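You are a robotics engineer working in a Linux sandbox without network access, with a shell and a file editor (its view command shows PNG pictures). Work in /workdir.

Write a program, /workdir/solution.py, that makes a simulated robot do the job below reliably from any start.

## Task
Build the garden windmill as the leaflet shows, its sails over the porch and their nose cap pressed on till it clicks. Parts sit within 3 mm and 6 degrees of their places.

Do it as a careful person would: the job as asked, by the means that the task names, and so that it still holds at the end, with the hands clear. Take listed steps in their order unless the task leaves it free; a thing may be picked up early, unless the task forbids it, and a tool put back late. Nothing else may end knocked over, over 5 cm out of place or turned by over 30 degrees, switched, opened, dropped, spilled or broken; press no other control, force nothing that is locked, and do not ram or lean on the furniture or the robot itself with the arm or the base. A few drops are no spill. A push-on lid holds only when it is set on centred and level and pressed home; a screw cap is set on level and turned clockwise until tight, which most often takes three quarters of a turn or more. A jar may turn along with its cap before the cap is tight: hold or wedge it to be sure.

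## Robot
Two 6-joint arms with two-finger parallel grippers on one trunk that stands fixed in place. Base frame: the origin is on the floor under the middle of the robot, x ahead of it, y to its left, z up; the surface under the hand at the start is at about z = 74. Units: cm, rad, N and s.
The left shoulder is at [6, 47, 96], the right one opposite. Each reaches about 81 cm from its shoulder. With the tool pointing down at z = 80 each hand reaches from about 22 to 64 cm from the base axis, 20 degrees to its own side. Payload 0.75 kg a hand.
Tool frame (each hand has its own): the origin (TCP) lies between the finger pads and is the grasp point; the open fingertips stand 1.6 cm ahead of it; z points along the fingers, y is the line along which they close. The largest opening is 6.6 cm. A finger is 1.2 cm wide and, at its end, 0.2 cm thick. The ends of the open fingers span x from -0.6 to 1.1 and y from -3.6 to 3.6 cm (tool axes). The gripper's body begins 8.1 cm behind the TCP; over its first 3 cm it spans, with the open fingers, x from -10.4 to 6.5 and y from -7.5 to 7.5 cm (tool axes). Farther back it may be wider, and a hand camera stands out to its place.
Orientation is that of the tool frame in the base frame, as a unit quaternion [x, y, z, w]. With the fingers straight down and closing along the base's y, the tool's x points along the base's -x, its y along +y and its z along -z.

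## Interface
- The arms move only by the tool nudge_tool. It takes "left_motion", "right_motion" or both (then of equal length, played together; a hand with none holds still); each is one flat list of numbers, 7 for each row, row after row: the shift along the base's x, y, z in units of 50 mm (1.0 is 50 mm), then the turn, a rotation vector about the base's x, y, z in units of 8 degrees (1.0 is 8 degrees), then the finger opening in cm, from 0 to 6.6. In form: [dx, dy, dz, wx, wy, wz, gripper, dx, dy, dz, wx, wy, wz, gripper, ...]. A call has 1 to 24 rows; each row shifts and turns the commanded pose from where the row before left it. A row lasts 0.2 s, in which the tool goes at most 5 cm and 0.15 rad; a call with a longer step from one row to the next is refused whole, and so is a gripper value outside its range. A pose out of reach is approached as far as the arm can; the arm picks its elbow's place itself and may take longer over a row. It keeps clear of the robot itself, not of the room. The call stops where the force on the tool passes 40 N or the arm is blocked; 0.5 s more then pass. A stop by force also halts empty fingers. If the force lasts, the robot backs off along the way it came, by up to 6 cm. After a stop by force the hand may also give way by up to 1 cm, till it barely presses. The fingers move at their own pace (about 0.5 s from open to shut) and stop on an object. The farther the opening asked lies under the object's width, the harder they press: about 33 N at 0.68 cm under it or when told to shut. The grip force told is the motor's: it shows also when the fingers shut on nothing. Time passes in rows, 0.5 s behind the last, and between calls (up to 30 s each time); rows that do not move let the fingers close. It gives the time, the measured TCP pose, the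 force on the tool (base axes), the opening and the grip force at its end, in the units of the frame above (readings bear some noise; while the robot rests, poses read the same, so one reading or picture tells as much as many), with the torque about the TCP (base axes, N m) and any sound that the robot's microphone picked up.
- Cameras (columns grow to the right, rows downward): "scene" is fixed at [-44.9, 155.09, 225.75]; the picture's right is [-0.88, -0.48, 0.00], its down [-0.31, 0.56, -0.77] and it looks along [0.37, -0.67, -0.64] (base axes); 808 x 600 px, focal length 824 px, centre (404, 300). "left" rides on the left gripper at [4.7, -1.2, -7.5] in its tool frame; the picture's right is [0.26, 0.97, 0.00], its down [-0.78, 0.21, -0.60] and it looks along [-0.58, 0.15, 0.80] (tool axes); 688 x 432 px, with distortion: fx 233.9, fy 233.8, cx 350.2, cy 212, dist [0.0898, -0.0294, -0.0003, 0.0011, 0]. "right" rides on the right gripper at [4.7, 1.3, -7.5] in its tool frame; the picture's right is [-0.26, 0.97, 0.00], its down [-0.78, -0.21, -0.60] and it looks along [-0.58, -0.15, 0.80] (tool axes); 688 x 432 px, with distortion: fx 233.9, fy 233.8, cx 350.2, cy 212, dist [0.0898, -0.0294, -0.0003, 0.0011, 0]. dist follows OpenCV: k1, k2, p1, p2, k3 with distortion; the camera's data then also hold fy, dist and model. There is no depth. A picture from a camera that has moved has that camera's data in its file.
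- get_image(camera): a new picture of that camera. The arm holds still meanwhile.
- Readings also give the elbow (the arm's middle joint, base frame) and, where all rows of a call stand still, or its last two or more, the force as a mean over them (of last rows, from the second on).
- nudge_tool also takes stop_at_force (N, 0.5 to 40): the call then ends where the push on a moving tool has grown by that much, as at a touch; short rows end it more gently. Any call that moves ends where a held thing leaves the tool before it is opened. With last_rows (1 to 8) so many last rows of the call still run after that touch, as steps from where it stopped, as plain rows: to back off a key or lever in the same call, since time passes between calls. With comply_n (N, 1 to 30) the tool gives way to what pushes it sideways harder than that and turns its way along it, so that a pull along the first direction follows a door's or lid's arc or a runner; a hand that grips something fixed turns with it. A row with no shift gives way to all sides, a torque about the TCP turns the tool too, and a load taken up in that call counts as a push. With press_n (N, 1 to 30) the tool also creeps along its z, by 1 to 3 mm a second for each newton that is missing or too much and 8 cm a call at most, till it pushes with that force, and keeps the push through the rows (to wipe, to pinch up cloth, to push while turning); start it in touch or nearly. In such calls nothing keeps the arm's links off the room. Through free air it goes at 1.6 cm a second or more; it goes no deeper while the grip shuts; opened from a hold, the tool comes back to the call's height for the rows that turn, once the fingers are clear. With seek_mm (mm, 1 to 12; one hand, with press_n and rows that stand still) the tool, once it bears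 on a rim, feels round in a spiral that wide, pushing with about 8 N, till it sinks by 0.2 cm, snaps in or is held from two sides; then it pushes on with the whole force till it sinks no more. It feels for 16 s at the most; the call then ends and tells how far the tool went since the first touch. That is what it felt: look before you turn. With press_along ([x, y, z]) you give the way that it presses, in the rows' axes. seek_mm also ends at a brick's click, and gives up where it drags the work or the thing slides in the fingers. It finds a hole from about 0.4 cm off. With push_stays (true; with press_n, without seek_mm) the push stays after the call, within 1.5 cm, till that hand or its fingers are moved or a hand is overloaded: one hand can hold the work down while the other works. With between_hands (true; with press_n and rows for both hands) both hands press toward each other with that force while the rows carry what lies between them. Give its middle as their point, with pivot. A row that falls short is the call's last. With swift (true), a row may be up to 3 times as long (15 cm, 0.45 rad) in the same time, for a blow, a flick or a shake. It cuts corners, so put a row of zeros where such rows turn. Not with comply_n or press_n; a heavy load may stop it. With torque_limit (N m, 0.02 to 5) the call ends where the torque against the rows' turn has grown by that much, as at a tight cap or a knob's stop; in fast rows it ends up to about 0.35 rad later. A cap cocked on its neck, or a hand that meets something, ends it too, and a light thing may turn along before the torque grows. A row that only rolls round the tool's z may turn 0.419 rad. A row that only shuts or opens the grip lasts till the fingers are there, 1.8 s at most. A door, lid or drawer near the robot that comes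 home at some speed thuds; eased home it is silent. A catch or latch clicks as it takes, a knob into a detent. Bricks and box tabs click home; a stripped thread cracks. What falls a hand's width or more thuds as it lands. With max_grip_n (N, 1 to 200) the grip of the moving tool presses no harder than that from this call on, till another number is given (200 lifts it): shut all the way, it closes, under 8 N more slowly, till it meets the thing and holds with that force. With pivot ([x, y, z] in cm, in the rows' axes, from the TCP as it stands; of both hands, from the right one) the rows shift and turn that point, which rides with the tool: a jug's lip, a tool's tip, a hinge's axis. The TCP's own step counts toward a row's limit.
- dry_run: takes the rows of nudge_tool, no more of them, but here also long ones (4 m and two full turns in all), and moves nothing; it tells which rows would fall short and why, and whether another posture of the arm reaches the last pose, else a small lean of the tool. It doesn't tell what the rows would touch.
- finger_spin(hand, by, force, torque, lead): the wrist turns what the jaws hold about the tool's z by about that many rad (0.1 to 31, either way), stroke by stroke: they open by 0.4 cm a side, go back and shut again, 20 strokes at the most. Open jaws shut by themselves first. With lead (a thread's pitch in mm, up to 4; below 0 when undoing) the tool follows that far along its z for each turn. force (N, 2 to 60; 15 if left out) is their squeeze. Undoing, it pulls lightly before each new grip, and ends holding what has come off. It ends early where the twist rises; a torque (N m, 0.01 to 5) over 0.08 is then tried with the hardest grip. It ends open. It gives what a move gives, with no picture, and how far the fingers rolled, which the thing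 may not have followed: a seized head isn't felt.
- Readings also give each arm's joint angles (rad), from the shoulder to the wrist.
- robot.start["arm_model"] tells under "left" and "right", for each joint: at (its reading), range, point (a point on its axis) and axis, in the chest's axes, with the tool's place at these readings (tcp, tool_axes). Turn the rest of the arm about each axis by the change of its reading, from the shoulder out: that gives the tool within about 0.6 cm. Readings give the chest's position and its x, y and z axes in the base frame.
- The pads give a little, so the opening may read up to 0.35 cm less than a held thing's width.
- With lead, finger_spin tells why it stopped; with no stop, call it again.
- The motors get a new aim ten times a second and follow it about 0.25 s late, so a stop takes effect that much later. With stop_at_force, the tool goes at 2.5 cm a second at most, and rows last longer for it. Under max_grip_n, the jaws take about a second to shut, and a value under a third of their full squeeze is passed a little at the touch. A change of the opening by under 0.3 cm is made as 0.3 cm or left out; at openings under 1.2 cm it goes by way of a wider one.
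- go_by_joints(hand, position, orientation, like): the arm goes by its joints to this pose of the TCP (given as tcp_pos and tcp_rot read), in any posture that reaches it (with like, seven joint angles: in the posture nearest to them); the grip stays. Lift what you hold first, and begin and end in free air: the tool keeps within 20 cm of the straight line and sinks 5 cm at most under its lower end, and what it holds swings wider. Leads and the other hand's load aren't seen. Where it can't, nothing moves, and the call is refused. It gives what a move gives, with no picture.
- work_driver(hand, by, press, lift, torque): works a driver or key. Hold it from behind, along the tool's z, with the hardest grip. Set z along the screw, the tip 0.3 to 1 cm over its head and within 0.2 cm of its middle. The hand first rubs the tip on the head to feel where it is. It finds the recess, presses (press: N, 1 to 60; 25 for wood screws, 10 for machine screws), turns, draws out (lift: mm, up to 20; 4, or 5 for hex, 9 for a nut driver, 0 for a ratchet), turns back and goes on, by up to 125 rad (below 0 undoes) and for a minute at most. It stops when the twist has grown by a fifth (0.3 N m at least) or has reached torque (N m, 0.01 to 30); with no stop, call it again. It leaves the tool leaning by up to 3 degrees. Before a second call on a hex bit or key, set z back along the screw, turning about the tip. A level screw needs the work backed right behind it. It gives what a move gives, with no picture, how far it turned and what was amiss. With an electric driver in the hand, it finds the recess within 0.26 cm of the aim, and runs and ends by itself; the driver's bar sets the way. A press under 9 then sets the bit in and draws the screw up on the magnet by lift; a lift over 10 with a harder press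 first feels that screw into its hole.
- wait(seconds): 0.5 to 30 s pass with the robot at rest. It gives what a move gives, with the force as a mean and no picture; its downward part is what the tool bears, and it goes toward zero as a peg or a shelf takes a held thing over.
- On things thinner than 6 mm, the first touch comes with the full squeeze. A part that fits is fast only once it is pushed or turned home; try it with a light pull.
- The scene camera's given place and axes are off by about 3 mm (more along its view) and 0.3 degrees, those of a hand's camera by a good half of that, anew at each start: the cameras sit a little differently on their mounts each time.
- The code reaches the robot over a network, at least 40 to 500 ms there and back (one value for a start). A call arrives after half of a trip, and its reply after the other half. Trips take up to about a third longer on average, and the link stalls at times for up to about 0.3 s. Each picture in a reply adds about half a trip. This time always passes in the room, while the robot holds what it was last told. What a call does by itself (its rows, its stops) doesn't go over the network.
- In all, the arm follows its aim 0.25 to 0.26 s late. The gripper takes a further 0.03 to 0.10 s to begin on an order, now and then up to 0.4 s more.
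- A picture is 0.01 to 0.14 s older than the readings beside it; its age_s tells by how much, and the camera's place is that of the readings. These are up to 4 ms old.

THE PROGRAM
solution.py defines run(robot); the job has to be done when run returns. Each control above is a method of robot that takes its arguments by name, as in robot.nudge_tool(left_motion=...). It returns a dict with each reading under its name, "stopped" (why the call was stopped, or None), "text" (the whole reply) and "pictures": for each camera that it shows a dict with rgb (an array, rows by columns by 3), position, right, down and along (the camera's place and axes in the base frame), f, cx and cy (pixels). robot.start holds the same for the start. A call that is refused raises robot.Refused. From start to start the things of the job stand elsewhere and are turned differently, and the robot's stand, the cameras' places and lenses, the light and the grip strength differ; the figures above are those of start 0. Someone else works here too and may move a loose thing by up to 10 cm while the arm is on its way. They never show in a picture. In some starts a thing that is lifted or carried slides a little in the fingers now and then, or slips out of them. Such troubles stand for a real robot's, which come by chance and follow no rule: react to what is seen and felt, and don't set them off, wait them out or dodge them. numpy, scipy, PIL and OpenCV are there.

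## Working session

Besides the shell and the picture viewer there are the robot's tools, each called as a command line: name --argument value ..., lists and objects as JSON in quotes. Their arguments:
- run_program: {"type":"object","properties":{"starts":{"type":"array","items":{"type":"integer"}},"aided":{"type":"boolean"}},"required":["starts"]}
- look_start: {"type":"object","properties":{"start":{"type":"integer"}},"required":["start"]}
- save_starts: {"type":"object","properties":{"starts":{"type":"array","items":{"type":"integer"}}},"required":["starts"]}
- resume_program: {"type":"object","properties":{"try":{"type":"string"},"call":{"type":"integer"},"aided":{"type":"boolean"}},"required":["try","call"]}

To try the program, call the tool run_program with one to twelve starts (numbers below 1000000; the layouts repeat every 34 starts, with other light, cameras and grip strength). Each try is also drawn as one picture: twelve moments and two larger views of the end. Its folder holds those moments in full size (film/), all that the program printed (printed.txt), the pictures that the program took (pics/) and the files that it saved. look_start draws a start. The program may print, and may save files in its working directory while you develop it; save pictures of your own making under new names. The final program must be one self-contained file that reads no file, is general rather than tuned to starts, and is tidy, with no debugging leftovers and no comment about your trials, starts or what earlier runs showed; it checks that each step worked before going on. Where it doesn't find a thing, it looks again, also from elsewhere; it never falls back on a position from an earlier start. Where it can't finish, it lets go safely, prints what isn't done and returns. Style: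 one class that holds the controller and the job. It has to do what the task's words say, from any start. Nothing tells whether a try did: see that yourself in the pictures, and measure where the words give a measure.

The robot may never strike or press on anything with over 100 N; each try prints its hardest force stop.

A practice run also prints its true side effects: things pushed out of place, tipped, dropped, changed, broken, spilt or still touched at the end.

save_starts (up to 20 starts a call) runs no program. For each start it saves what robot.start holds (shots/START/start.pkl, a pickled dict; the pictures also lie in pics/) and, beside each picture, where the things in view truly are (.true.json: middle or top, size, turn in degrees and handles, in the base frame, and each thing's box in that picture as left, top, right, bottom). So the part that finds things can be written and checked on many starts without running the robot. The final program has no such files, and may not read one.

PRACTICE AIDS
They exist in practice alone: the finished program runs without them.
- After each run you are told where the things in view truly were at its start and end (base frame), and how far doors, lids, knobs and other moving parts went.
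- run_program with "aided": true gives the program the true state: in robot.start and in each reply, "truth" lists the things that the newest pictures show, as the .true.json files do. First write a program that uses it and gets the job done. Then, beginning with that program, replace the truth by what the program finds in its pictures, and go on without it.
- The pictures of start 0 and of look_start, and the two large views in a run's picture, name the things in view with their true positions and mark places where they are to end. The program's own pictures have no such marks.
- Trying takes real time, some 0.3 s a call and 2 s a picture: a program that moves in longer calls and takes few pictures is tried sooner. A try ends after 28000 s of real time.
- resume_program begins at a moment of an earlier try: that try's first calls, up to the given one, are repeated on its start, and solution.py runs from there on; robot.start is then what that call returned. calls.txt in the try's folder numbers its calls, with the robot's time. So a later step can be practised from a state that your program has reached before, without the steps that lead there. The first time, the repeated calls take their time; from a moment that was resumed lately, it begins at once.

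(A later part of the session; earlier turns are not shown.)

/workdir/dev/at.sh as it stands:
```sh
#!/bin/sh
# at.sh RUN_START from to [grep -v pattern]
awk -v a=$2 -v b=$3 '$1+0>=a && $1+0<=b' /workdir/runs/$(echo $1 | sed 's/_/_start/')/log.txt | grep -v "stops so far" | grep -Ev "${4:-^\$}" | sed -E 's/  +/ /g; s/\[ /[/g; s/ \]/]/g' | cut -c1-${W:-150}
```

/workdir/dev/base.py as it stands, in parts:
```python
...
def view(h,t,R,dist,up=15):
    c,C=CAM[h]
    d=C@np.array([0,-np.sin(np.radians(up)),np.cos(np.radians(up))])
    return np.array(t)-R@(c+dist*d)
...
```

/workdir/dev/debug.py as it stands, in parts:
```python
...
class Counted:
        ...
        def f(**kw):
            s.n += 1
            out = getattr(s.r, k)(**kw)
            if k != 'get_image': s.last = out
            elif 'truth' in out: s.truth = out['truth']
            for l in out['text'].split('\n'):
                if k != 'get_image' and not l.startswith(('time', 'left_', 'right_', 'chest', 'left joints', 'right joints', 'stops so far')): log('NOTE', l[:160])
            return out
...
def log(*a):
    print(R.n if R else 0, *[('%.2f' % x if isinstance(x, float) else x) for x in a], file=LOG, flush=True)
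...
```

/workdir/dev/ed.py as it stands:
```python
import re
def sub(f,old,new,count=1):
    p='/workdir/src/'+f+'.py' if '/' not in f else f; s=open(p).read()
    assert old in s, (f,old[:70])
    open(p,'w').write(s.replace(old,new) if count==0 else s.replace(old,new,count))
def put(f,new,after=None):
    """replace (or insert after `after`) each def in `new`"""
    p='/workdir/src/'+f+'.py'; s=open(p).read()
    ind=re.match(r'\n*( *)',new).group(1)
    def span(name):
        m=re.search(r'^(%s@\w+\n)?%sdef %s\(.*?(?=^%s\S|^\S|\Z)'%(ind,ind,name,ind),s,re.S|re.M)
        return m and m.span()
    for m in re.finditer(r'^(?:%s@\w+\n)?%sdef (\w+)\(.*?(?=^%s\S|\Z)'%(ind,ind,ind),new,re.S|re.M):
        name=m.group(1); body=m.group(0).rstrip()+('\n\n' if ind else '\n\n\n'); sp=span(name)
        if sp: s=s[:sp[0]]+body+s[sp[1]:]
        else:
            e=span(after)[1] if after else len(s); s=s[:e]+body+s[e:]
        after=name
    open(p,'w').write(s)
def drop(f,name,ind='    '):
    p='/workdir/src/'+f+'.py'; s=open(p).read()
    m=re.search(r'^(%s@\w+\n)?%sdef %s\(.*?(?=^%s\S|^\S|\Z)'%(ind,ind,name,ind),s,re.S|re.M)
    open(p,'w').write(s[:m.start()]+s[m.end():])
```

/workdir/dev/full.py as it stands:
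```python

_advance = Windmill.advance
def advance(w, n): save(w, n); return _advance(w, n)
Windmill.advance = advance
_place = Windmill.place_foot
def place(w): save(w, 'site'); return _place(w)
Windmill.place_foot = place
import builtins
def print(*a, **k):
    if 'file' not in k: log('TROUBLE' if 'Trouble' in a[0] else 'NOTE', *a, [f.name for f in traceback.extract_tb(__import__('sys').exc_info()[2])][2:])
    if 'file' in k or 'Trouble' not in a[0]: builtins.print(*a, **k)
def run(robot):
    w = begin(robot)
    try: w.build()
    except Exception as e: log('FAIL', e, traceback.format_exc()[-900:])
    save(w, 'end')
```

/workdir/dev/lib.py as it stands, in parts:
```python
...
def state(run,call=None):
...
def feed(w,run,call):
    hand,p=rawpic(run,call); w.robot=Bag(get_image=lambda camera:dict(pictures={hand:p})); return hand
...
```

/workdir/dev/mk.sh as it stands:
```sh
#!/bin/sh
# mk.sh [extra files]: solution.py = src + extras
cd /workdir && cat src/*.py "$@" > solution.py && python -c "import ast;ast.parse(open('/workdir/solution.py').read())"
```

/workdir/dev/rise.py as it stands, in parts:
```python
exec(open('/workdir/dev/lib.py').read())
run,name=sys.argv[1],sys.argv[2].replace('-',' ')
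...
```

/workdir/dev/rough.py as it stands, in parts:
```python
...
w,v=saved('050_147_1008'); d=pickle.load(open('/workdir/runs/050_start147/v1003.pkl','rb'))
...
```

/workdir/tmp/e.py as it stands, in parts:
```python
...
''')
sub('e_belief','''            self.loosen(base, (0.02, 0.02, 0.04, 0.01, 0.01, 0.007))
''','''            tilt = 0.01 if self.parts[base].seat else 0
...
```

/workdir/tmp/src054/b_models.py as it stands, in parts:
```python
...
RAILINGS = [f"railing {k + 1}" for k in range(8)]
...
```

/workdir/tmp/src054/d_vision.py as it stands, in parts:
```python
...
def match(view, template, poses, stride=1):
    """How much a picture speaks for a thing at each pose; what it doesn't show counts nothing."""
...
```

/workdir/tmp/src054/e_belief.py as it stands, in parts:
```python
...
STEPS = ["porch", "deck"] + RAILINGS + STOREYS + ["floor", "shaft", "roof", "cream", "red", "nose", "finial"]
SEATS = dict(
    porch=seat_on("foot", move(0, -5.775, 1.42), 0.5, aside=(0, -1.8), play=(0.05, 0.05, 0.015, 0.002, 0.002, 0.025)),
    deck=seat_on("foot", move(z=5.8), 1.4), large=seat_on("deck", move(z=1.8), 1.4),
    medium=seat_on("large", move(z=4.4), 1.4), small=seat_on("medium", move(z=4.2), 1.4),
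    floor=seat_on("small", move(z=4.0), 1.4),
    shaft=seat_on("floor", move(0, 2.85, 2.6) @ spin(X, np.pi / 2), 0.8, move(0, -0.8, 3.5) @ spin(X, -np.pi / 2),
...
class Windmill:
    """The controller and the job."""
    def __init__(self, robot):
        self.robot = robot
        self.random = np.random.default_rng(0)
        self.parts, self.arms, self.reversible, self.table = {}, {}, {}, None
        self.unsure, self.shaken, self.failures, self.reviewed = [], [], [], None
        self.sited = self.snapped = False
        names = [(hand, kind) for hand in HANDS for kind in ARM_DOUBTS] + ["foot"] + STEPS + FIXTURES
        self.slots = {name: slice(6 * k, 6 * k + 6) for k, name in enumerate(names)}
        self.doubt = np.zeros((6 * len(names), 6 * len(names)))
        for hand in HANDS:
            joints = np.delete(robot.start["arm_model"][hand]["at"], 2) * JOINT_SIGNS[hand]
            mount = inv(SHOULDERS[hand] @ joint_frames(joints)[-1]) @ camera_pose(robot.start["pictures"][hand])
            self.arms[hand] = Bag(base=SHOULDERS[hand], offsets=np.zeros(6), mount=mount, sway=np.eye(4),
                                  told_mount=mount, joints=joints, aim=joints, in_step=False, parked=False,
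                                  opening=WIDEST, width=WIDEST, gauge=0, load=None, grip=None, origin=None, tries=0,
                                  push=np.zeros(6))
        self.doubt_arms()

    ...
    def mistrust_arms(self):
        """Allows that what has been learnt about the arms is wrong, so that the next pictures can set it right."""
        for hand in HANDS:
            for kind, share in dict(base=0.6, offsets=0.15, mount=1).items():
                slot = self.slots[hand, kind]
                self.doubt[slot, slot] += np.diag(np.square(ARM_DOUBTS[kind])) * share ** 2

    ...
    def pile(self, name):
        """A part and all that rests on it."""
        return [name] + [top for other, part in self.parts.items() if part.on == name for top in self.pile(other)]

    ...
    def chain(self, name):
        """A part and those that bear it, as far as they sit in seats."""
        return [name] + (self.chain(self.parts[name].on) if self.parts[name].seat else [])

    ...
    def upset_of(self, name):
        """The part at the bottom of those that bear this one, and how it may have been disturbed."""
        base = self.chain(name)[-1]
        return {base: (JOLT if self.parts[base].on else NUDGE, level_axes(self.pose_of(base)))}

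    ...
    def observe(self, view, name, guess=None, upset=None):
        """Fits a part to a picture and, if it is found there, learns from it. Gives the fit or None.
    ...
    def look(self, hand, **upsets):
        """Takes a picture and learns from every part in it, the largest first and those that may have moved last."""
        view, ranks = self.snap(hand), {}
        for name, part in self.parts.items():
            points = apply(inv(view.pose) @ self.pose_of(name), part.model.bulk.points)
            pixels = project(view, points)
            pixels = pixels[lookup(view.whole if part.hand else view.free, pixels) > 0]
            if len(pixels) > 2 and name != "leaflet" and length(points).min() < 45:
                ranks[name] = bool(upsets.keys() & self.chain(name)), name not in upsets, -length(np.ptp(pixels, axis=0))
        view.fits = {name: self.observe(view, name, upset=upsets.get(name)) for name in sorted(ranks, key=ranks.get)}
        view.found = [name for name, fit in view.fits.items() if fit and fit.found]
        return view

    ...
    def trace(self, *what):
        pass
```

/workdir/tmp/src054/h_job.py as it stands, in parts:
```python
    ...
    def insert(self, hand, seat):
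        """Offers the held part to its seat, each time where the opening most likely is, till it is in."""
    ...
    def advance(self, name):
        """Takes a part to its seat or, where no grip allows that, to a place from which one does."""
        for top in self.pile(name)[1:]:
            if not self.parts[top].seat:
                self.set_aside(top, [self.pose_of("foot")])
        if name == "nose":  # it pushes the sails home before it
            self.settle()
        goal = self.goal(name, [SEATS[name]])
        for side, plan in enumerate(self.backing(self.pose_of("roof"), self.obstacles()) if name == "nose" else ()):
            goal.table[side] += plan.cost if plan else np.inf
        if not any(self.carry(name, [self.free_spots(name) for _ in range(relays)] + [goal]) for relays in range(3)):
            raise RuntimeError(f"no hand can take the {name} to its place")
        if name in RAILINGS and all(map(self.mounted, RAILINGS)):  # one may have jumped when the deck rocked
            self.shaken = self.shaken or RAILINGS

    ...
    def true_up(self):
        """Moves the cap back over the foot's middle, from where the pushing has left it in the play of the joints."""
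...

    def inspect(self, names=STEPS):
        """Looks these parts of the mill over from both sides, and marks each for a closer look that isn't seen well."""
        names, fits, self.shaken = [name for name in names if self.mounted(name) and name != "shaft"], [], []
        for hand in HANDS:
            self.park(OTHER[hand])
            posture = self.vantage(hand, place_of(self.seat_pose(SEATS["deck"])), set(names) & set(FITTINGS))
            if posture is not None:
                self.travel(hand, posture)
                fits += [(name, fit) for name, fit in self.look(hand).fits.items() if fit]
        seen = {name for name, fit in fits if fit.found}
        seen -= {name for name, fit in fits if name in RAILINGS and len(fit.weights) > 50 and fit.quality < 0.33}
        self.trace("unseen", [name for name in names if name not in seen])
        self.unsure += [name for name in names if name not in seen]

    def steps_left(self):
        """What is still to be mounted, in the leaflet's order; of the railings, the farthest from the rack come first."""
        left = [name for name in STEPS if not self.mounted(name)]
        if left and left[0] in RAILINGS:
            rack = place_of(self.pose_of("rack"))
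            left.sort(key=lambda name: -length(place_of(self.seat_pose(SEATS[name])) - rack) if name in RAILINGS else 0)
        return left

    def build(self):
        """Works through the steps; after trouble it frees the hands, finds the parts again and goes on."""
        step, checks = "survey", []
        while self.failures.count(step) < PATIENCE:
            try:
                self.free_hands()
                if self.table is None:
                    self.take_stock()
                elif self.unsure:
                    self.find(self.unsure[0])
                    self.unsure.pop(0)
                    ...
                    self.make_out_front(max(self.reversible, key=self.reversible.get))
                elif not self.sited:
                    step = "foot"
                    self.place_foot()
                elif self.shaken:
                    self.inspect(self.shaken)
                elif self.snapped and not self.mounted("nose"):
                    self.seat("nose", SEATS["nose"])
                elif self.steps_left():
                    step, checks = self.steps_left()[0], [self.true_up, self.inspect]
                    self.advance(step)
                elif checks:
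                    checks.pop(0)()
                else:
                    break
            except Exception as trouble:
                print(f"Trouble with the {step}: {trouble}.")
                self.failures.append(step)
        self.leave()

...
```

```bash
cd /workdir
python - <<'E'
import sys; sys.path.insert(0,'dev')
from ed import *
sub('e_belief','''        view.fits = {name: self.observe(view, name, upset=upsets.get(name)) for name in sorted(ranks, key=ranks.get)}
''','''        names = sorted(ranks, key=ranks.get)
        fits = {name: self.observe(view, name) for name in names if not ranks[name][0]}
        piles = {self.chain(name)[-1] for name, fit in fits.items() if fit}
        if len(piles) > 2 and not any(fit and fit.found for fit in fits.values()):  # they can't all have moved
            self.trace("blind", hand, piles)
            self.mistrust_arms()
            fits = {}
        view.fits = {name: fits[name] if name in fits else self.observe(view, name, upset=upsets.get(name)) for name in names}
''')
sub('e_belief','self.sited = self.snapped = False','self.sited = self.snapped = self.trued = False')
sub('h_job','''            raise RuntimeError(f"no hand can take the {name} to its place")
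        if name in RAILINGS and all(map(self.mounted, RAILINGS)):  # one may have jumped when the deck rocked
''','''            self.unsure += [SEATS[name].on, name]
            raise RuntimeError(f"no hand can take the {name} to its place")
        if not self.steps_left():
            self.shaken = STEPS
        elif name in RAILINGS and all(map(self.mounted, RAILINGS)):  # one may have jumped when the deck rocked
''')
sub('h_job','''                elif self.steps_left():
                    step, checks = self.steps_left()[0], [self.true_up, self.inspect]
                    self.advance(step)
                elif checks:
                    checks.pop(0)()
''','''                elif self.snapped and not self.trued:
                    self.trued = True
                    self.true_up()
                elif self.steps_left():
                    step = self.steps_left()[0]
                    self.advance(step)
''')
sub('h_job','step, checks = "survey", []','step = "survey"')
sub('h_job','def inspect(self, names=STEPS):','def inspect(self, names):')
E
cat > tmp/t.py <<'E'
exec(open('/workdir/dev/lib.py').read())
Windmill.trace=lambda s,*a: print('  ',*a)
for run,st,calls in (('054_204',182,(186,190)),('054_202',201,None)):
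  for seed in range(3):
    w=state(run,st); w.random=np.random.default_rng(seed)
    if calls is None: calls=[int(f[-8:-4]) for f in sorted(glob.glob('/workdir/runs/%s/v*.pkl'%run.replace('_','_start'))) if st<int(f[-8:-4])][:2]
    for i,c in enumerate(calls):
        h=feed(w,run,c); v=w.look(h,**(w.upset_of('porch') if i==0 else {}))
        print(run,c,h,{n:round(f.quality*100) for n,f in v.fits.items() if f})
E
python tmp/t.py; W=170 dev/at.sh 054_202 201 225 "cand|lower|hover"
```

```text
   blind right {'foot', 'cream', 'roof'}
054_204 186 right {'foot': 61, 'cream': 80, 'roof': 66, 'porch': 55}
054_204 190 right {'foot': 52, 'roof': 63, 'cream': 71, 'porch': 60}
   blind right {'foot', 'cream', 'roof'}
054_204 186 right {'foot': 62, 'cream': 80, 'roof': 65, 'porch': 56}
054_204 190 right {'foot': 52, 'roof': 63, 'cream': 71, 'porch': 59}
   blind right {'foot', 'cream', 'roof'}
054_204 186 right {'foot': 61, 'cream': 80, 'roof': 66, 'porch': 56}
054_204 190 right {'foot': 52, 'roof': 64, 'cream': 71, 'porch': 59}
   upset porch 0.3 [-0.46  0.6   0.06 -0.    0.    0.  ] 26.272626068541477
054_202 204 right {'cream': 1, 'roof': 4, 'block': 31, 'nose': 4, 'floor': 15, 'shaft': 3, 'porch': 77}
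054_202 208 right {'cream': 2, 'roof': 2, 'block': 43, 'porch': 69, 'nose': 5}
   upset porch 0.3 [-0.46  0.6   0.06 -0.   -0.   -0.  ] 25.735657384573305
054_202 204 right {'cream': 1, 'roof': 4, 'block': 31, 'nose': 4, 'floor': 15, 'shaft': 3, 'porch': 76}
054_202 208 right {'cream': 2, 'roof': 2, 'block': 43, 'porch': 69, 'nose': 5}
   upset porch 0.3 [-0.46  0.6   0.06 -0.    0.    0.  ] 25.81332927596998
054_202 204 right {'cream': 1, 'roof': 4, 'block': 31, 'nose': 4, 'floor': 15, 'shaft': 3, 'porch': 76}
054_202 208 right {'cream': 2, 'roof': 2, 'block': 43, 'porch': 69, 'nose': 5}
201 site [32.99 2.13 0.36] [] [] 6.41
201 TROUBLE Trouble with the test: BENT.
201 ===== porch cpu 51
201 plan porch to foot skew 0.00 right 0.13 2.60 0.17
204 upset porch 0.30 [-0.46 0.6 0.06 -0. -0. -0.] 25.76
204 look right cre:1 roo:3 blo:30 nos:3 flo:14 sha:3 por:76
208 look right cre:3 roo:7 blo:45 por:67 nos:4
208 at grip [-0.01 0.05 0.09 0. 0. -0.01]
211 look right cre:1 roo:4 blo:20 nos:4 flo:22 sha:1 por:25
211 held 2.49 [-0.02 -0.01 -0.06 0. -0. 0.]
213 upset porch 1 [0.01 0.49 -0.16 0.16 -0.01 0.] 8.50
213 look right foo:6 roo:1 blo:69 cre:7 por:34
215 upset porch 1 [-0.11 -0.98 0.43 -0.17 0.01 -0.] 16.11
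215 look left foo:55 dec:56 cre:25 rac:34 rai1:51 fin:55 por:69
216 upset porch 0.30 [0. -0.26 0.16 -0.21 -0. -0.] 5.80
216 look right foo:6 roo:1 blo:66 cre:5 por:45
220 upset porch 1 [-0.04 0.29 -0. 0.22 -0. -0.] 9.74
220 look left foo:52 dec:57 cre:28 rac:33 rai1:51 fin:57 por:69
221 upset porch 1 [0.11 0.21 -0.43 -0.03 -0.12 0.02] 8.75
221 look right foo:26 roo:1 por:41
224 upset porch 1 [-0.02 -0.03 0.45 0.08 0.08 -0.01] 4.24
224 look left foo:53 dec:57 cre:28 rac:34 rai1:54 fin:37 por:43
225 upset porch 1 [-0.02 0.27 -0.3 -0.04 -0.05 -0.01] 8.63
225 look right foo:11 roo:18 nos:2 por:47
```

```bash
cd /workdir && grep -n "blind" src/e_belief.py; grep -n "trued" src/*.py; cat > dev/blind.py <<'E'
import glob,re,collections
for f in sorted(glob.glob('/workdir/runs/04[5-9]*/log.txt')+glob.glob('/workdir/runs/05*/log.txt')):
    hits=[]; pile={'sha':'blo',**{'rai%d'%k:'rac' for k in range(1,9)}}; cur=None
    for l in open(f):
        m=re.match(r'\d+ plan (.*) to (\w+)',l)
        if m: cur,on=m.group(1)[:3]+m.group(1)[8:],m.group(2)
        if re.match(r'\d+ left ',l) and cur and on not in('None','rack','block'): pile[cur]='foo'
        m=re.match(r'(\d+)\s+look (\w+) (.*)',l)
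        if not m: continue
        q={k:int(v) for k,v in (x.split(':') for x in m.group(3).split()) if k!=cur}
        good={pile.get(k,k) for k,v in q.items() if v>=25}; bad={pile.get(k,k) for k in q}-good
        if len(bad)>=3+len(good): hits.append(l.strip()[:110])
    if hits: print(f.split('/')[-2],'BENT' if 'BENT' in open(f).read() else '',len(hits),'|',hits[0])
E
python dev/blind.py
```

```text
346:            self.trace("blind", hand, piles)
src/e_belief.py:76:        self.sited = self.snapped = self.trued = False
src/h_job.py:556:                elif self.snapped and not self.trued:
src/h_job.py:557:                    self.trued = True
053_start185  15 | 44   look right roo:2 cre:1 foo:43 por:61 nos:3 red:12
054_start198 BENT 1 | 234   look right flo:6 roo:17 rac:5 rai7:12 nos:8 rai5:13 foo:50 por:51
054_start202 BENT 3 | 204   look right cre:1 roo:3 blo:30 nos:3 flo:14 sha:3 por:76
054_start204 BENT 11 | 186   look right foo:1 cre:12 roo:3 rac:4 rai2:2 por:55
```

```bash
cd /workdir && python - <<'E'
import sys; sys.path.insert(0,'dev')
from ed import *
sub('e_belief','''        piles = {self.chain(name)[-1] for name, fit in fits.items() if fit}
        if len(piles) > 2 and not any(fit and fit.found for fit in fits.values()):  # they can't all have moved
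            self.trace("blind", hand, piles)
''','''        seen = {self.chain(name)[-1] for name, fit in fits.items() if fit and fit.found}
        missed = {self.chain(name)[-1] for name, fit in fits.items() if fit} - seen
        if len(missed) > len(seen) + 2:  # they can't all have moved
            self.trace("blind", hand, missed, seen)
''')
E
python tmp/t.py; cat dev/mockall.sh; dev/mk.sh dev/debug.py dev/full.py; time dev/mockall.sh 1 2 27 28
```

```text
   blind right {'cream', 'roof', 'foot'} set()
054_204 186 right {'foot': 61, 'cream': 80, 'roof': 66, 'porch': 55}
054_204 190 right {'foot': 52, 'roof': 63, 'cream': 71, 'porch': 60}
   blind right {'cream', 'roof', 'foot'} set()
054_204 186 right {'foot': 62, 'cream': 80, 'roof': 65, 'porch': 56}
054_204 190 right {'foot': 52, 'roof': 63, 'cream': 71, 'porch': 59}
   blind right {'cream', 'roof', 'foot'} set()
054_204 186 right {'foot': 61, 'cream': 80, 'roof': 66, 'porch': 56}
054_204 190 right {'foot': 52, 'roof': 64, 'cream': 71, 'porch': 59}
   blind right {'roof', 'cream', 'floor', 'nose'} {'block'}
054_202 204 right {'cream': 69, 'roof': 59, 'block': 61, 'nose': 72, 'floor': 60, 'shaft': 57, 'porch': 77}
054_202 208 right {'cream': 47, 'block': 68, 'porch': 71, 'nose': 74, 'roof': 71}
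   blind right {'roof', 'cream', 'floor', 'nose'} {'block'}
054_202 204 right {'cream': 69, 'roof': 60, 'block': 61, 'nose': 70, 'floor': 59, 'shaft': 57, 'porch': 76}
054_202 208 right {'cream': 47, 'block': 68, 'porch': 71, 'nose': 73, 'roof': 71}
   blind right {'roof', 'cream', 'floor', 'nose'} {'block'}
054_202 204 right {'cream': 69, 'roof': 59, 'block': 61, 'nose': 73, 'floor': 60, 'shaft': 57, 'porch': 77}
054_202 208 right {'cream': 47, 'block': 68, 'porch': 71, 'nose': 74, 'roof': 71}
#!/bin/sh
# mockall.sh [layouts]: two at a time
cd /workdir; [ $# = 0 ] && set -- $(seq 0 33)
echo "$@" | tr ' ' '\n' | xargs -P 2 -n 1 timeout 900 python dev/mock.py 2>&1 | grep -v '\^\^' | cut -c1-420 > tmp/mock.txt; sort -n tmp/mock.txt
1 calls 1102 85s carries 24 slides 4 missing [] [] 0
2 calls 1020 76s carries 22 slides 3 missing [] [] 0
27 calls 1056 70s carries 23 slides 3 missing [] [] 0
28 calls 969 73s carries 22 slides 1 missing [] [] 0
real	2m38.647s
user	5m1.754s
sys	0m1.824s
```

```bash
cd /workdir && cat src/a_geom.py src/b_models.py
```

```text
"""Builds the garden windmill with two arms, guided by the hand cameras.

Every part has a solid model. Its edges are fitted to the pictures, and one Kalman filter turns
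the fits into the places of all parts and the true geometry of both arms. Grasps and paths are
planned on the same models. Lengths are in cm, angles in rad, poses are 4 x 4 matrices.
"""
from types import SimpleNamespace as Bag

import cv2
import numpy as np
from numpy.linalg import inv
from scipy.ndimage import distance_transform_edt
from scipy.spatial import ConvexHull
from scipy.spatial.transform import Rotation

DEG = np.pi / 180
X, Y, Z = range(3)
UP = np.array([0.0, 0.0, 1.0])
TABLE = 74.0
TABLE_HALF = np.array([35.0, 68.0, 0.0])
HANDS = ("left", "right")
OTHER = dict(left="right", right="left")


def changed(bag, **changes):
    return Bag(**{**vars(bag), **changes})


# ---------------------------------------------------------------- poses

def move(x=0.0, y=0.0, z=0.0):
    pose = np.zeros(np.broadcast(x, y, z).shape + (4, 4)) + np.eye(4)
    pose[..., X, 3], pose[..., Y, 3], pose[..., Z, 3] = x, y, z
    return pose


def spin(axis, angle):
    pose = np.zeros(np.shape(angle) + (4, 4)) + np.eye(4)
    a, b = (axis + 1) % 3, (axis + 2) % 3
    pose[..., a, a] = pose[..., b, b] = np.cos(angle)
    pose[..., b, a] = np.sin(angle)
    pose[..., a, b] = -pose[..., b, a]
    return pose


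def upright(x, y, z, yaw):
    return move(x, y, z) @ spin(Z, yaw)


def shifted(pose, by):
    return move(*np.moveaxis(np.asarray(by), -1, 0)) @ pose


def apply(pose, points):
    return np.asarray(points) @ np.swapaxes(pose[..., :3, :3], -1, -2) + pose[..., None, :3, 3]


def place_of(pose):
    return pose[..., :3, 3]


def yaw_of(pose):
    return np.arctan2(pose[..., Y, X], pose[..., X, X])


def level_axes(pose):
    """The base frame's axes at a pose's place, given from that pose."""
    return inv(pose) @ move(*place_of(pose))


def stance_of(pose):
    """The x, y and yaw of a pose that stands on the table."""
    return np.array([pose[X, 3], pose[Y, 3], yaw_of(pose)])


def standing(stance):
    return upright(stance[..., 0], stance[..., 1], TABLE, stance[..., 2])


def stance_change(start, end):
    change = end - start
    change[..., 2] = wrap(change[..., 2])
    return change


def twist(step):
    """The pose of a shift and a rotation vector."""
    pose = move(step[..., X], step[..., Y], step[..., Z])
    pose[..., :3, :3] = Rotation.from_rotvec(step[..., 3:]).as_matrix()
    return pose


def untwist(pose):
    return np.concatenate([place_of(pose), Rotation.from_matrix(pose[..., :3, :3]).as_rotvec()], -1)


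def adjoint(pose):
    """Carries a small twist from the pose's own axes into the axes that the pose is given in."""
    axes, (x, y, z) = pose[:3, :3], place_of(pose)
    out = np.zeros((6, 6))
    out[:3, :3] = out[3:, 3:] = axes
    out[:3, 3:] = np.array([[0, -z, y], [z, 0, -x], [-y, x, 0]]) @ axes
    return out


def wrap(angle, period=2 * np.pi):
    return (angle + period / 2) % period - period / 2


def length(vector):
    return np.sqrt(np.square(vector).sum(-1))


def unit(vector):
    return vector / (length(vector)[..., None] + 1e-12)


# ---------------------------------------------------------------- solid models

PAINTS = dict(
    table=(217, 177, 113), green=(96, 130, 93), brick=(235, 140, 100), slab=(188, 180, 152),
    white=(295, 290, 262), pale=(278, 236, 150), thatch=(194, 160, 98), tar=(100, 92, 78),
    red=(250, 95, 70), cream=(255, 243, 197), yellow=(295, 238, 90), rack=(146, 111, 68),
    block=(195, 148, 92), iron=(80, 72, 62), plank=(228, 183, 107), door=(96, 130, 93), hole=(45, 40, 32),
    frame=(252, 248, 214), paper=(330, 330, 310))
SIDE_LIGHT = np.array([0.52, 0.46, 0.39])


def box(x0, x1, y0, y1, z0, z1):
    return np.array([(x, y, z) for x in (x0, x1) for y in (y0, y1) for z in (z0, z1)], float)


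def post(width, depth, z0, z1):
    return box(-width / 2, width / 2, -depth / 2, depth / 2, z0, z1)


def stub(width, depth, z0, z1):
    """A post with a bevelled top."""
    return np.vstack([post(width, depth, z0, z1 - 0.22), post(width - 0.3, depth - 0.3, z0, z1)[1::2]])


def lathe(sides, *rings):
    """Corners of a solid with a regular section; each ring is a width across flats and a height."""
    angles = (np.arange(sides) + 0.5) * 2 * np.pi / sides
    scale = 0.5 / np.cos(np.pi / sides)
    return np.array([(w * scale * np.cos(a), w * scale * np.sin(a), z) for w, z in rings for a in angles])


def prism(outline, y0, y1):
    return np.array([(x, y, z) for y in (y0, y1) for x, z in outline], float)


def around(times, shapes):
    return [(apply(spin(Z, k * 2 * np.pi / times), corners), paint)
            for k in range(times) for corners, paint in shapes]


def mirrored(shapes):
    return [(corners * (side, 1, 1), paint) for side in (1, -1) for corners, paint in shapes]


def solid_set(shapes, spacing):
    """Face planes and points along the edges of a union of convex, painted solids; faces in narrow gaps are darker."""
    planes, middles, points, tangents = [], [], [], []
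    for corners, _ in shapes:
        faces = ConvexHull(corners).equations
        faces = faces[np.unique(faces.round(4) + 0.0, axis=0, return_index=True)[1]]
        on_face = (np.abs(corners @ faces[:, :3].T + faces[:, 3]) < 1e-3).astype(int)
        planes.append(faces)
        middles += list(on_face.T @ corners / on_face.sum(0)[:, None])
        for a, b in corners[np.argwhere(np.triu(on_face @ on_face.T, 1) >= 2)]:
            count = max(1, round(length(b - a) / spacing))
            points += [a + (b - a) * (k + 0.5) / count for k in range(count)]
            tangents += [unit(b - a)] * count
    counts = [len(faces) for faces in planes]
    corners = np.vstack([corners for corners, _ in shapes])
    solids = Bag(shapes=shapes, planes=np.vstack(planes), first=np.cumsum([0] + counts[:-1]),
                 owner=np.repeat(np.arange(len(shapes)), counts), corners=corners,
                 low=corners.min(0), high=corners.max(0),
                 paints=np.repeat([PAINTS[paint] for _, paint in shapes], counts, axis=0).astype(float))
    near, far = (distance_to(solids, middles + away * solids.planes[:, :3]) for away in (0.1, 0.45))
    solids.paints[(near > 0) & (far < 0)] *= 0.45
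    outside = distance_to(solids, np.array(points)) > -1e-3
    solids.points, solids.tangents = np.array(points)[outside], np.array(tangents)[outside]
    return solids


def distance_to(solids, points):
    """A lower bound of each point's distance from the solids; below zero inside."""
    heights = points @ solids.planes[:, :3].T + solids.planes[:, 3]
    return np.maximum.reduceat(heights, solids.first, axis=1).min(1)


def model(shapes, key, turns=1, bulk=None, grips=()):
    """A thing: its looks, the paint that gives it away, its symmetry, its bulk and where to hold it."""
    thing = solid_set(shapes, 0.16)
    thing.key, thing.turns, thing.grips, thing.templates = key, turns, grips, {}
    thing.likes = spin(Z, np.arange(turns) * 2 * np.pi / turns)
    thing.bulk = solid_set([(corners, key) for corners in bulk] if bulk else shapes, 1.2)
    thing.radius, thing.middle = length(thing.corners[:, :2]).max(), (thing.low + thing.high) / 2
    thing.weight = 0.006 * sum(ConvexHull(corners).volume for corners, _ in shapes)
    return thing


def grip(across, width, depth, tilts, at=(0, 0), spare=1.4, cost=0.0):
    """Jaws closing at these headings, fingertips down to this height, the tool leaning by these angles."""
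    return [Bag(pose=upright(*at, depth + 0.3 * np.cos(t) + 0.5 * abs(np.sin(t)), a * DEG) @ spin(Y, np.pi + t) @ inv(PAD),
                width=width, skew=0, opening=min(width + spare, WIDEST), cost=cost + (abs(t) - abs(tilts[0]) * DEG) ** 2)
            for a in across for t in np.multiply(tilts, DEG)]


def cocking(grip, opening):
    """By how much a part must be turned between the jaws to keep them this far open."""
    angles = np.linspace(0, 0.7, 15)
    return np.interp(opening + 0.05, grip.width / np.cos(angles) + np.tan(angles), angles)


PAD = move(0.4, 0, 1.25)
WIDEST = 6.6
BY_X, BY_Y = (90, 270), (0, 180)
LEANS = (0, 10, -10, 20, -20, 30, -30, 40, -40, 50, -50, 60, -60)


def pegged(shapes, height, key, turns, bulk):
    peg = stub(3, 3, height, height + 1.41)
    return model(shapes + [(peg, "pale")], key, turns, bulk + [peg], grip(BY_X + BY_Y, 3.0, height + 0.25, LEANS))


def foot_model():
    slab, body = stub(15, 15, 0, 1.42), lathe(8, (9.6, 1.42), (9.6, 5.79))
    frame = mirrored([(box(1.37, 1.69, -6.75, -4.7, 1.42, 1.91), "frame")])
    frame.append((box(-1.69, 1.69, -7.09, -6.75, 1.42, 1.91), "frame"))
    windows = around(4, [(box(-0.7, 0.7, -4.91, -4.7, 2.93, 4.6), "slab")])[1:]
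    return pegged([(slab, "slab"), (body, "brick")] + frame + windows, 5.79, "brick", 1,
                  [slab, body, box(-1.69, 1.69, -7.09, -4.7, 1.42, 1.91)])


def porch_model():
    return model([(post(2.6, 1.8, 0, 3.19), "white"), (prism([(-1.3, 3.19), (1.3, 3.19), (0, 3.92)], -0.9, 0.9), "red"),
                  (box(-0.79, 0.79, -0.95, -0.8, 0.6, 2.91), "door")], "red",
                 grips=grip(BY_X, 2.6, 2.0, LEANS) + grip(BY_Y, 1.85, 2.0, LEANS))


def deck_model():
    slant = np.tan(np.pi / 8)
    walls = [[(side * r * slant, -r, 0) for side in (1, -1) for r in radii] for radii in ((7.08, 7.41), (7.99, 8.3))]
    end = np.array([(2.74, -7.41, 0), (2.74, -7.99, 0)])
    walls.append(np.vstack([end, apply(spin(Z, np.pi / 4), end * (-1, 1, 1)), [(7.99 * slant, -7.99, 0)]]))
    rim = around(8, [(np.vstack([wall + 0.8 * UP, wall + 1.57 * UP]), "green") for wall in walls])
    plinth = lathe(8, (9.2, 0.8), (9.2, 1.8))
    return pegged([(lathe(8, (16.6, 0), (16.6, 0.8)), "plank"), (plinth, "white")] + rim, 1.8, "white", 4,
                  [lathe(8, (16.6, 0), (16.6, 1.57)), plinth])


def railing_model():
    balusters = [(post(0.42, 0.37, 1.1, 2.62) + (0.82 * k, 0, 0), "white") for k in range(-3, 4)]
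    return model([(stub(5.4, 0.5, -1.1, 0) * (1, 1, -1), "white"), (post(5.4, 0.48, 2.62, 3.2), "white")] + balusters,
                 "white", 2, [post(5.4, 0.5, 0, 3.2)],
                 grip(BY_Y, 0.5, 2.1, LEANS[:9]) + grip(BY_X, 5.4, 2.6, LEANS[:9], spare=0.8, cost=1.5))


def storey_model(width, height, window):
    body = lathe(8, (width, 0), (width - 1.2, height - 0.01))
    windows = around(4, [(box(-window / 2, window / 2, 0.25 - width / 2, -2, 1.35, 1.35 + 1.19 * window), "slab")])
    return pegged([(body, "thatch")] + windows, height - 0.01, "pale", 4, [body])


def floor_model():
    base = post(5.8, 7.8, 0, 1.8)
    cheeks = [box(0.5, 1.85, -2.06, 2.94, 1.8, 2.6), box(1.12, 1.85, -2.94, -2.06, 1.8, 2.6),
              box(0.5, 1.85, -3.4, -2.94, 1.8, 2.6)]
    return model([(base, "green"), (box(-1.85, 1.85, 2.94, 3.4, 1.8, 2.6), "pale"),
                  (box(-2.4, 2.4, -3.95, -3.8, 0.33, 1.47), "white")] + mirrored([(cheek, "pale") for cheek in cheeks]),
                 "green", 1, [base, post(3.7, 6.8, 1.8, 2.6)], grip(BY_X, 3.7, 1.98, LEANS))


def shaft_model():
    pieces = [post(0.8, 1.6, 0, 7.6), post(2, 1.6, 5.0, 5.7), stub(0.8, 1.2, 7.6, 8.8), stub(0.6, 0.9, 8.8, 10.0),
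              lathe(12, (0.47, 10.0), (0.47, 10.7), (0.25, 10.88))]
    return model([(piece, "iron") for piece in pieces], "iron", 2,
                 grips=grip(BY_X, 0.8, 6.6, (50, -50, 60, -60, 70, -70) + LEANS[:9]))


def roof_model():
    def arch(radius):
        return [(radius * np.cos(a), 1.2 + radius * np.sin(a)) for a in np.linspace(0, np.pi, 13)]

    body = prism([(-2.91, 0), (2.91, 0)] + arch(2.91), -3.9, 3.9)
    gable = [(prism(arch(2.48), -3.92, -3.8), "white")] + mirrored([(box(0.5, 1.95, -3.92, -3.8, 0, 1.2), "white")])
    holes = [(box(-0.5, 0.5, -3.93, -3.8, 0, 1.68), "hole"),
             (prism([(-0.35, 3), (0.35, 3), (-0.35, 4.08), (0.35, 4.08), (0, 4.12)], -0.45, 0.25), "hole")]
    return model([(body, "tar")] + gable + holes, "tar", 1, [body], grip(BY_X, 5.8, 0.5, LEANS))


def sails_model(cloth, hole_x, hole_y):
    arm = [(box(hole_x / 2, 1.4, -1.4, 1.4, 0, 1.2), "green"),
           (box(-hole_x / 2, hole_x / 2, hole_y / 2, 1.4, 0, 1.2), "green"),
           (box(1.4, 11.6, -0.33, 0.33, 0, 0.6), "green"), (box(3.2, 11.54, -3.39, -0.33, 0.25, 0.4), cloth)]
    arm += [(box(x - 0.105, x + 0.105, -3.35, -0.33, 0, 0.25), "white") for x in np.linspace(3.36, 11.4, 4)]
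    blade = box(3.2, 11.55, -3.4, -0.33, 0, 0.39)
    bulk = [post(2.8, 2.8, 0, 1.2), post(23.2, 0.66, 0, 0.6), blade, blade * (-1, -1, 1)]
    return model(around(2, arm), cloth, 2, bulk, grip(BY_Y, 2.8, 0.25, LEANS) + grip(BY_X, 2.8, 0.72, LEANS, cost=0.4))


def finial_model():
    ball = lathe(12, *[(1.19 * np.cos(a), 3.21 + 0.59 * np.sin(a)) for a in np.arange(-75, 80, 30) * DEG])
    pieces = [lathe(12, (0.3, 0), (0.56, 0.18), (0.56, 1.1)), lathe(12, (1.37, 1.1), (1.37, 2.4), (0.95, 2.6)), ball]
    return model([(piece, "red") for piece in pieces], "red", 24,
                 [lathe(8, (0.56, 0), (0.56, 1.1)), lathe(8, (1.4, 1.1), (1.4, 2.4), (1.1, 3.8))],
                 grip(range(0, 360, 15), 1.4, 1.45, LEANS + (75, -75, 90, -90)))


def nose_model():
    return model([(lathe(20, (1.99, 0), (1.99, 1.33), (1.2, 1.64), (0.3, 1.72)), "yellow")], "yellow", 24,
                 [lathe(8, (2, 0), (2, 1.7))], grip(range(0, 360, 15), 2.0, 0.3, LEANS[:11]))


RAILINGS = [f"railing {k + 1}" for k in range(8)]
RACK_PLACES = [move(x, 3.4 * row - 5.1, 1.0) for row in range(4) for x in (-3.5, 3.5)]
RACK = [(post(14, 12.4, 0, 1.0), "rack")] + [(box(-6.75, 6.75, y + 0.31 * side, y + 0.67 * side, 1.0, 1.7), "rack")
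                                             for y in (-5.1, -1.7, 1.7, 5.1) for side in (1, -1)]
BLOCK = [(post(6, 5, 0, 3.2), "block"), (box(-3, 3, -7.5, -2.5, 0, 2), "block"),
         (box(-0.35, 0.35, -5.85, -5.15, 1.9, 2.01), "hole")]
BOARD = apply(spin(X, -29 * DEG), post(42, 0.02, 0, 30.2))
MODELS = dict(
    foot=foot_model(), porch=porch_model(), deck=deck_model(), **dict.fromkeys(RAILINGS, railing_model()),
    large=storey_model(9.2, 4.4, 1.35), medium=storey_model(8.0, 4.2, 1.17),
    small=storey_model(6.8, 4.0, 1.0), floor=floor_model(), shaft=shaft_model(), roof=roof_model(),
    cream=sails_model("cream", 0.85, 1.27), red=sails_model("red", 0.96, 0.66),
    finial=finial_model(), nose=nose_model(), rack=model(RACK, "rack", 2, [post(14, 12.4, 0, 1.7)]),
    block=model(BLOCK, "block"),
    leaflet=model([(BOARD, "paper")], "paper", 1, [np.vstack([BOARD, BOARD * (1, 1, 0)])]))
MODELS["cap"] = Bag(bulk=MODELS["roof"].bulk, grips=grip(BY_X, 5.8, 0.3, LEANS, at=(0, 1.5)))
TOPPLED = dict(finial=[move(-1.9, 0, 0.685) @ spin(Y, np.pi / 2)])


def laden(name, seats):
    """One model for a thing and the parts that sit on it in these seats."""
    poses, shapes = {name: np.eye(4)}, list(MODELS[name].shapes)
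    for other, seat in seats.items():
        poses[other], thing = poses[seat.on] @ seat.pose, MODELS[other]
        shapes += [(apply(poses[other], corners), paint) for corners, paint in (thing.bulk if other in RAILINGS else thing).shapes]
    return model(shapes, thing.key) if seats else MODELS[name]
```

```bash
cd /workdir && cat src/c_arm.py; awk 'length>120' src/*.py | grep -v self.trace | wc -l; awk 'length>130' src/*.py | grep -v self.trace | wc -l; which black flake8 pyflakes pycodestyle ruff yapf
```

```text
# ---------------------------------------------------------------- the arm

SHOULDERS = dict(left=move(6, 47, 96), right=move(6, -47, 96))
JOINT_SIGNS = dict(left=np.array([-1, 1, 1, -1, 1, -1]), right=np.ones(6))
JOINT_AXES = (Z, Y, Y, Z, Y, Z)
LINKS = (move(), move(), move(5.955, 0, 30), move(z=30), move(), move(z=19.97))
JOINT_LOW = np.array([-2.0, -0.9, 0.45, -2.95, 0.28, -2.95])
JOINT_HIGH = np.array([2.0, 1.22, 2.75, 2.95, 2.0, 2.95])
REACH = 60.0
STIFFNESS = np.array([175, 400, 330, 57, 150, 12.7]) * 100
RUN_UP = np.array([4, 8, 10, 10, 10, 10]) / 1000
PARKED = np.array([0.0, -0.45, 1.9, 0.0, 1.2, 0.0])
PLATFORM = solid_set([(box(-25, 17.9, -62, 62, 76.8, 84.1), "iron"), (box(-99, -8, -30, 30, 84, 199), "iron")]
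                     + [(box(-2, 14, y - 8, y + 8, 83, 101), "iron") for y in (47, -47)], 50)


def joint_frames(joints):
    """The frame behind each joint, from the shoulder; the last is the tool's."""
    frames = [np.eye(4)]
    for j in range(6):
        frames.append(frames[-1] @ LINKS[j] @ spin(JOINT_AXES[j], joints[..., j]))
    return frames[1:]


def solve_joints(pose):
    """Joint angles for tool poses given from the shoulder; out of reach, the arm comes out straight."""
    x, y, z = np.moveaxis(place_of(pose) - 19.97 * pose[..., :3, Z], -1, 0)
    upper, crook = np.hypot(5.955, 30), np.arctan2(5.955, 30)
    bend = np.arccos(np.clip((x * x + y * y + z * z - upper ** 2 - 900) / (60 * upper), -1, 1))
    waist = np.arctan2(y, x)
    lift = np.arctan2(np.hypot(x, y), z) - np.arctan2(30 * np.sin(bend), upper + 30 * np.cos(bend)) - crook
    wrist = spin(Y, -lift - bend - crook) @ spin(Z, -waist) @ pose
    return np.stack([waist, lift, bend + crook, np.arctan2(wrist[..., Y, Z], wrist[..., X, Z]),
                     np.arccos(np.clip(wrist[..., Z, Z], -1, 1)), np.arctan2(wrist[..., Z, Y], -wrist[..., Z, X])], -1)


def joint_motion(joints, axes):
    """How each joint moves axes that ride with the tool and are given from the shoulder."""
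    return np.transpose([adjoint(inv(axes) @ frame)[:, 3 + axis] for frame, axis in zip(joint_frames(joints), JOINT_AXES)])


def tool_steps(track):
    """The shifts and turns of the tool from each posture to the next."""
    poses = joint_frames(track)[-1]
    turns = Rotation.from_matrix(poses[1:, :3, :3] @ np.swapaxes(poses[:-1, :3, :3], 1, 2))
    return np.diff(place_of(poses), axis=0), turns.as_rotvec()


def strides(track, shift, turn):
    """How many steps of at most this shift and turn it takes from each posture to the next."""
    shifts, turns = tool_steps(track)
    return np.max([length(shifts) / shift, length(turns) / turn, np.abs(np.diff(track, axis=0)).max(1) / turn], axis=0)


def resample(track, marks, wanted):
    return np.transpose([np.interp(wanted, marks, column) for column in np.transpose(track)])


def joint_room(joints):
    """How far the joint nearest to an end of its working range is from it."""
    return np.minimum(joints - JOINT_LOW, JOINT_HIGH - joints).min(-1)


def aims_for(joints, ways, push):
    """The aims that bring the joints there against gravity and friction, the pads bearing with a force and moment.

    Each joint comes the way given; a way of 0 leaves it at rest.
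    """
    frames = joint_frames(joints)
    elbow, wrist, pads = place_of(frames[2]), place_of(frames[3]), place_of(frames[5] @ PAD)
    hand = place_of(frames[5] @ move(-1.5, 0, -10.5)) - wrist
    weight = 0.081 * elbow + 0.119 * wrist + 0.074 * hand
    shoulder, roll, pitch = ((np.cross(lever, -UP) * frames[j][..., :3, JOINT_AXES[j]]).sum(-1)
                             for j, lever in ((1, weight), (3, 0.074 * hand), (4, 0.074 * hand)))
    sag = np.stack(np.broadcast_arrays(0, 3 + 2.95 * shoulder, 6.5, 9 * roll, 6 * pitch, 0), -1)
    play = np.stack(np.broadcast_arrays(3.2, 10.3 + 1.5 * shoulder, 8.5, 4, 4, 4), -1)
    torques = np.stack([((np.cross(pads - place_of(frame), push[:3]) + push[3:]) * frame[..., :3, axis]).sum(-1)
                        for frame, axis in zip(frames, JOINT_AXES)], -1)
    return joints + (ways * play - sag) / 1000 + torques / STIFFNESS


FINGER = np.array([(x, 0.11 * (1.4 - z) + outer * thickness, z) for outer in (0, 1) for x, z, thickness in (
    (-0.1, 1.55, 0.25), (0.92, 1.55, 0.25), (2.3, -5.2, 2.1), (-2.6, -5.2, 2.1))])
KNUCKLE = prism([(1.9, -3.6), (2.8, -4.8), (2.8, -5.5), (2.2, -7.3), (-2.2, -7.3), (-2.7, -5.3)], 0.65, 3.0)
JAW = solid_set([(FINGER + np.sign(FINGER - (0.4, 0, 0)) * (0.08, 0, 0.08), "hole"), (KNUCKLE, "hole")], 50)
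FINGER_POINTS = np.vstack([FINGER, solid_set([(FINGER, "iron")], 0.7).points, KNUCKLE,
                           np.linspace(FINGER[4:6].mean(0), FINGER[6:].mean(0), 8)])
HAND_BALLS = np.array(
    [(0, y, -9.9, 2.0) for y in (-5.8, -3, 0, 3, 5.8)] + [(5.0, y, -8.6, 1.7) for y in (-1.2, 1.2)]
    + [(3, 0, -10.5, 2.2), (-4.5, 0, -12.5, 2.6)] + [(-8, y, z, 2.7) for y in (-1, 1) for z in (-10.6, -13)]
    + [(x, y, -8.9, 0.9) for x in (-0.9, 0.9) for y in (-6.8, 6.8)] + [(-3, 0, -9.7, 1.8)]
    + [(0, 0, z, 3.6) for z in (-13, -16.5, -20)])
FOREARM_BALLS = np.array([(0, 0, z, 3.6) for z in np.arange(-30, 0, 4.3)])


def jaw_points(points, opening):
    return np.vstack([(points + (0, opening / 2, 0)) * (1, side, 1) for side in (1, -1)])


def hand_balls(opening, spare=0):
    """Centres and radii of balls that stand for the gripper and a margin round it, in the tool's axes."""
    fingers = jaw_points(FINGER_POINTS, opening)
    return np.vstack([np.c_[fingers, (0.06 + 0.02 * spare) * (1.55 - fingers[:, Z])], HAND_BALLS + (0, 0, 0, 0.5 + 0.15 * spare)])


def finger_balls(opening):
    """A few balls that enclose the fingers."""
    return np.array([(0, side * (opening / 2 + y), z, radius) for side in (1, -1)
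                     for y, z, radius in ((0.2, 0.6, 1.2), (0.8, -2, 2), (1.6, -5.5, 2.9))])


def drawn_back(tools, out, distance):
    """Tool poses moved midway between this direction and their own way back."""
    return shifted(tools, distance * unit(unit(out) - tools[..., :3, Z]))


def drag_way(here, there):
    """The first few stances by which the foot is dragged toward another.

    In a turn on the spot its friction would twist the jaws open, so it is kept sliding to and fro while it turns.
    """
    change = stance_change(here, there)
    count = int(max(length(change[:2]) / 3.5, abs(change[2]) / 0.13)) + 1
    sway = np.sqrt(max(0, (18 * change[2]) ** 2 - length(change[:2]) ** 2)) / count / 2
    shares, sides = (np.arange(count) + 0.5) / count, (-1.0) ** np.arange(count)
    between = np.outer(shares, change) + np.outer(sides, sway * unit(np.cross(change + 0.01, UP)))
    return here + np.vstack([0 * change, between, change])[:8]


def fits_in(offsets, blur):
    """The chance that a part goes into its opening when it is this far off."""
    return (0.5 - 0.5 * np.tanh((np.abs(offsets) - 0.07) / blur)).prod(-1)


def load_balls(thing, pose):
    points = np.vstack([thing.bulk.corners, thing.bulk.points])
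    points = np.vstack([points, thing.middle + (points[::3] - thing.middle) * (0.5, 0.5, 1)])
    return np.c_[apply(pose, points), np.zeros(len(points))]


def gaps(centres, radii, obstacles, far=3.0):
    """For each set of balls, how near it comes to a (solids, pose) of the list; at most `far`."""
    gap = np.full(len(centres), far)
    low, high = centres - (radii + far)[:, None], centres + (radii + far)[:, None]
    lowest, highest = low.min(1), high.max(1)
    for solids, pose in obstacles:
        corners = apply(pose, solids.corners)
        sets = np.flatnonzero(((highest > corners.min(0)) & (lowest < corners.max(0))).all(-1))
        rows, balls = np.nonzero(((high[sets] > corners.min(0)) & (low[sets] < corners.max(0))).all(-1))
        if len(rows):
            np.minimum.at(gap, sets[rows], distance_to(solids, apply(inv(pose), centres[sets[rows], balls])) - radii[balls])
    return gap


51
6which: no black in (/usr/local/sbin:/usr/local/bin:/usr/sbin:/usr/bin:/sbin:/bin)
which: no flake8 in (/usr/local/sbin:/usr/local/bin:/usr/sbin:/usr/bin:/sbin:/bin)
which: no pyflakes in (/usr/local/sbin:/usr/local/bin:/usr/sbin:/usr/bin:/sbin:/bin)
which: no pycodestyle in (/usr/local/sbin:/usr/local/bin:/usr/sbin:/usr/bin:/sbin:/bin)
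which: no ruff in (/usr/local/sbin:/usr/local/bin:/usr/sbin:/usr/bin:/sbin:/bin)
which: no yapf in (/usr/local/sbin:/usr/local/bin:/usr/sbin:/usr/bin:/sbin:/bin)
```

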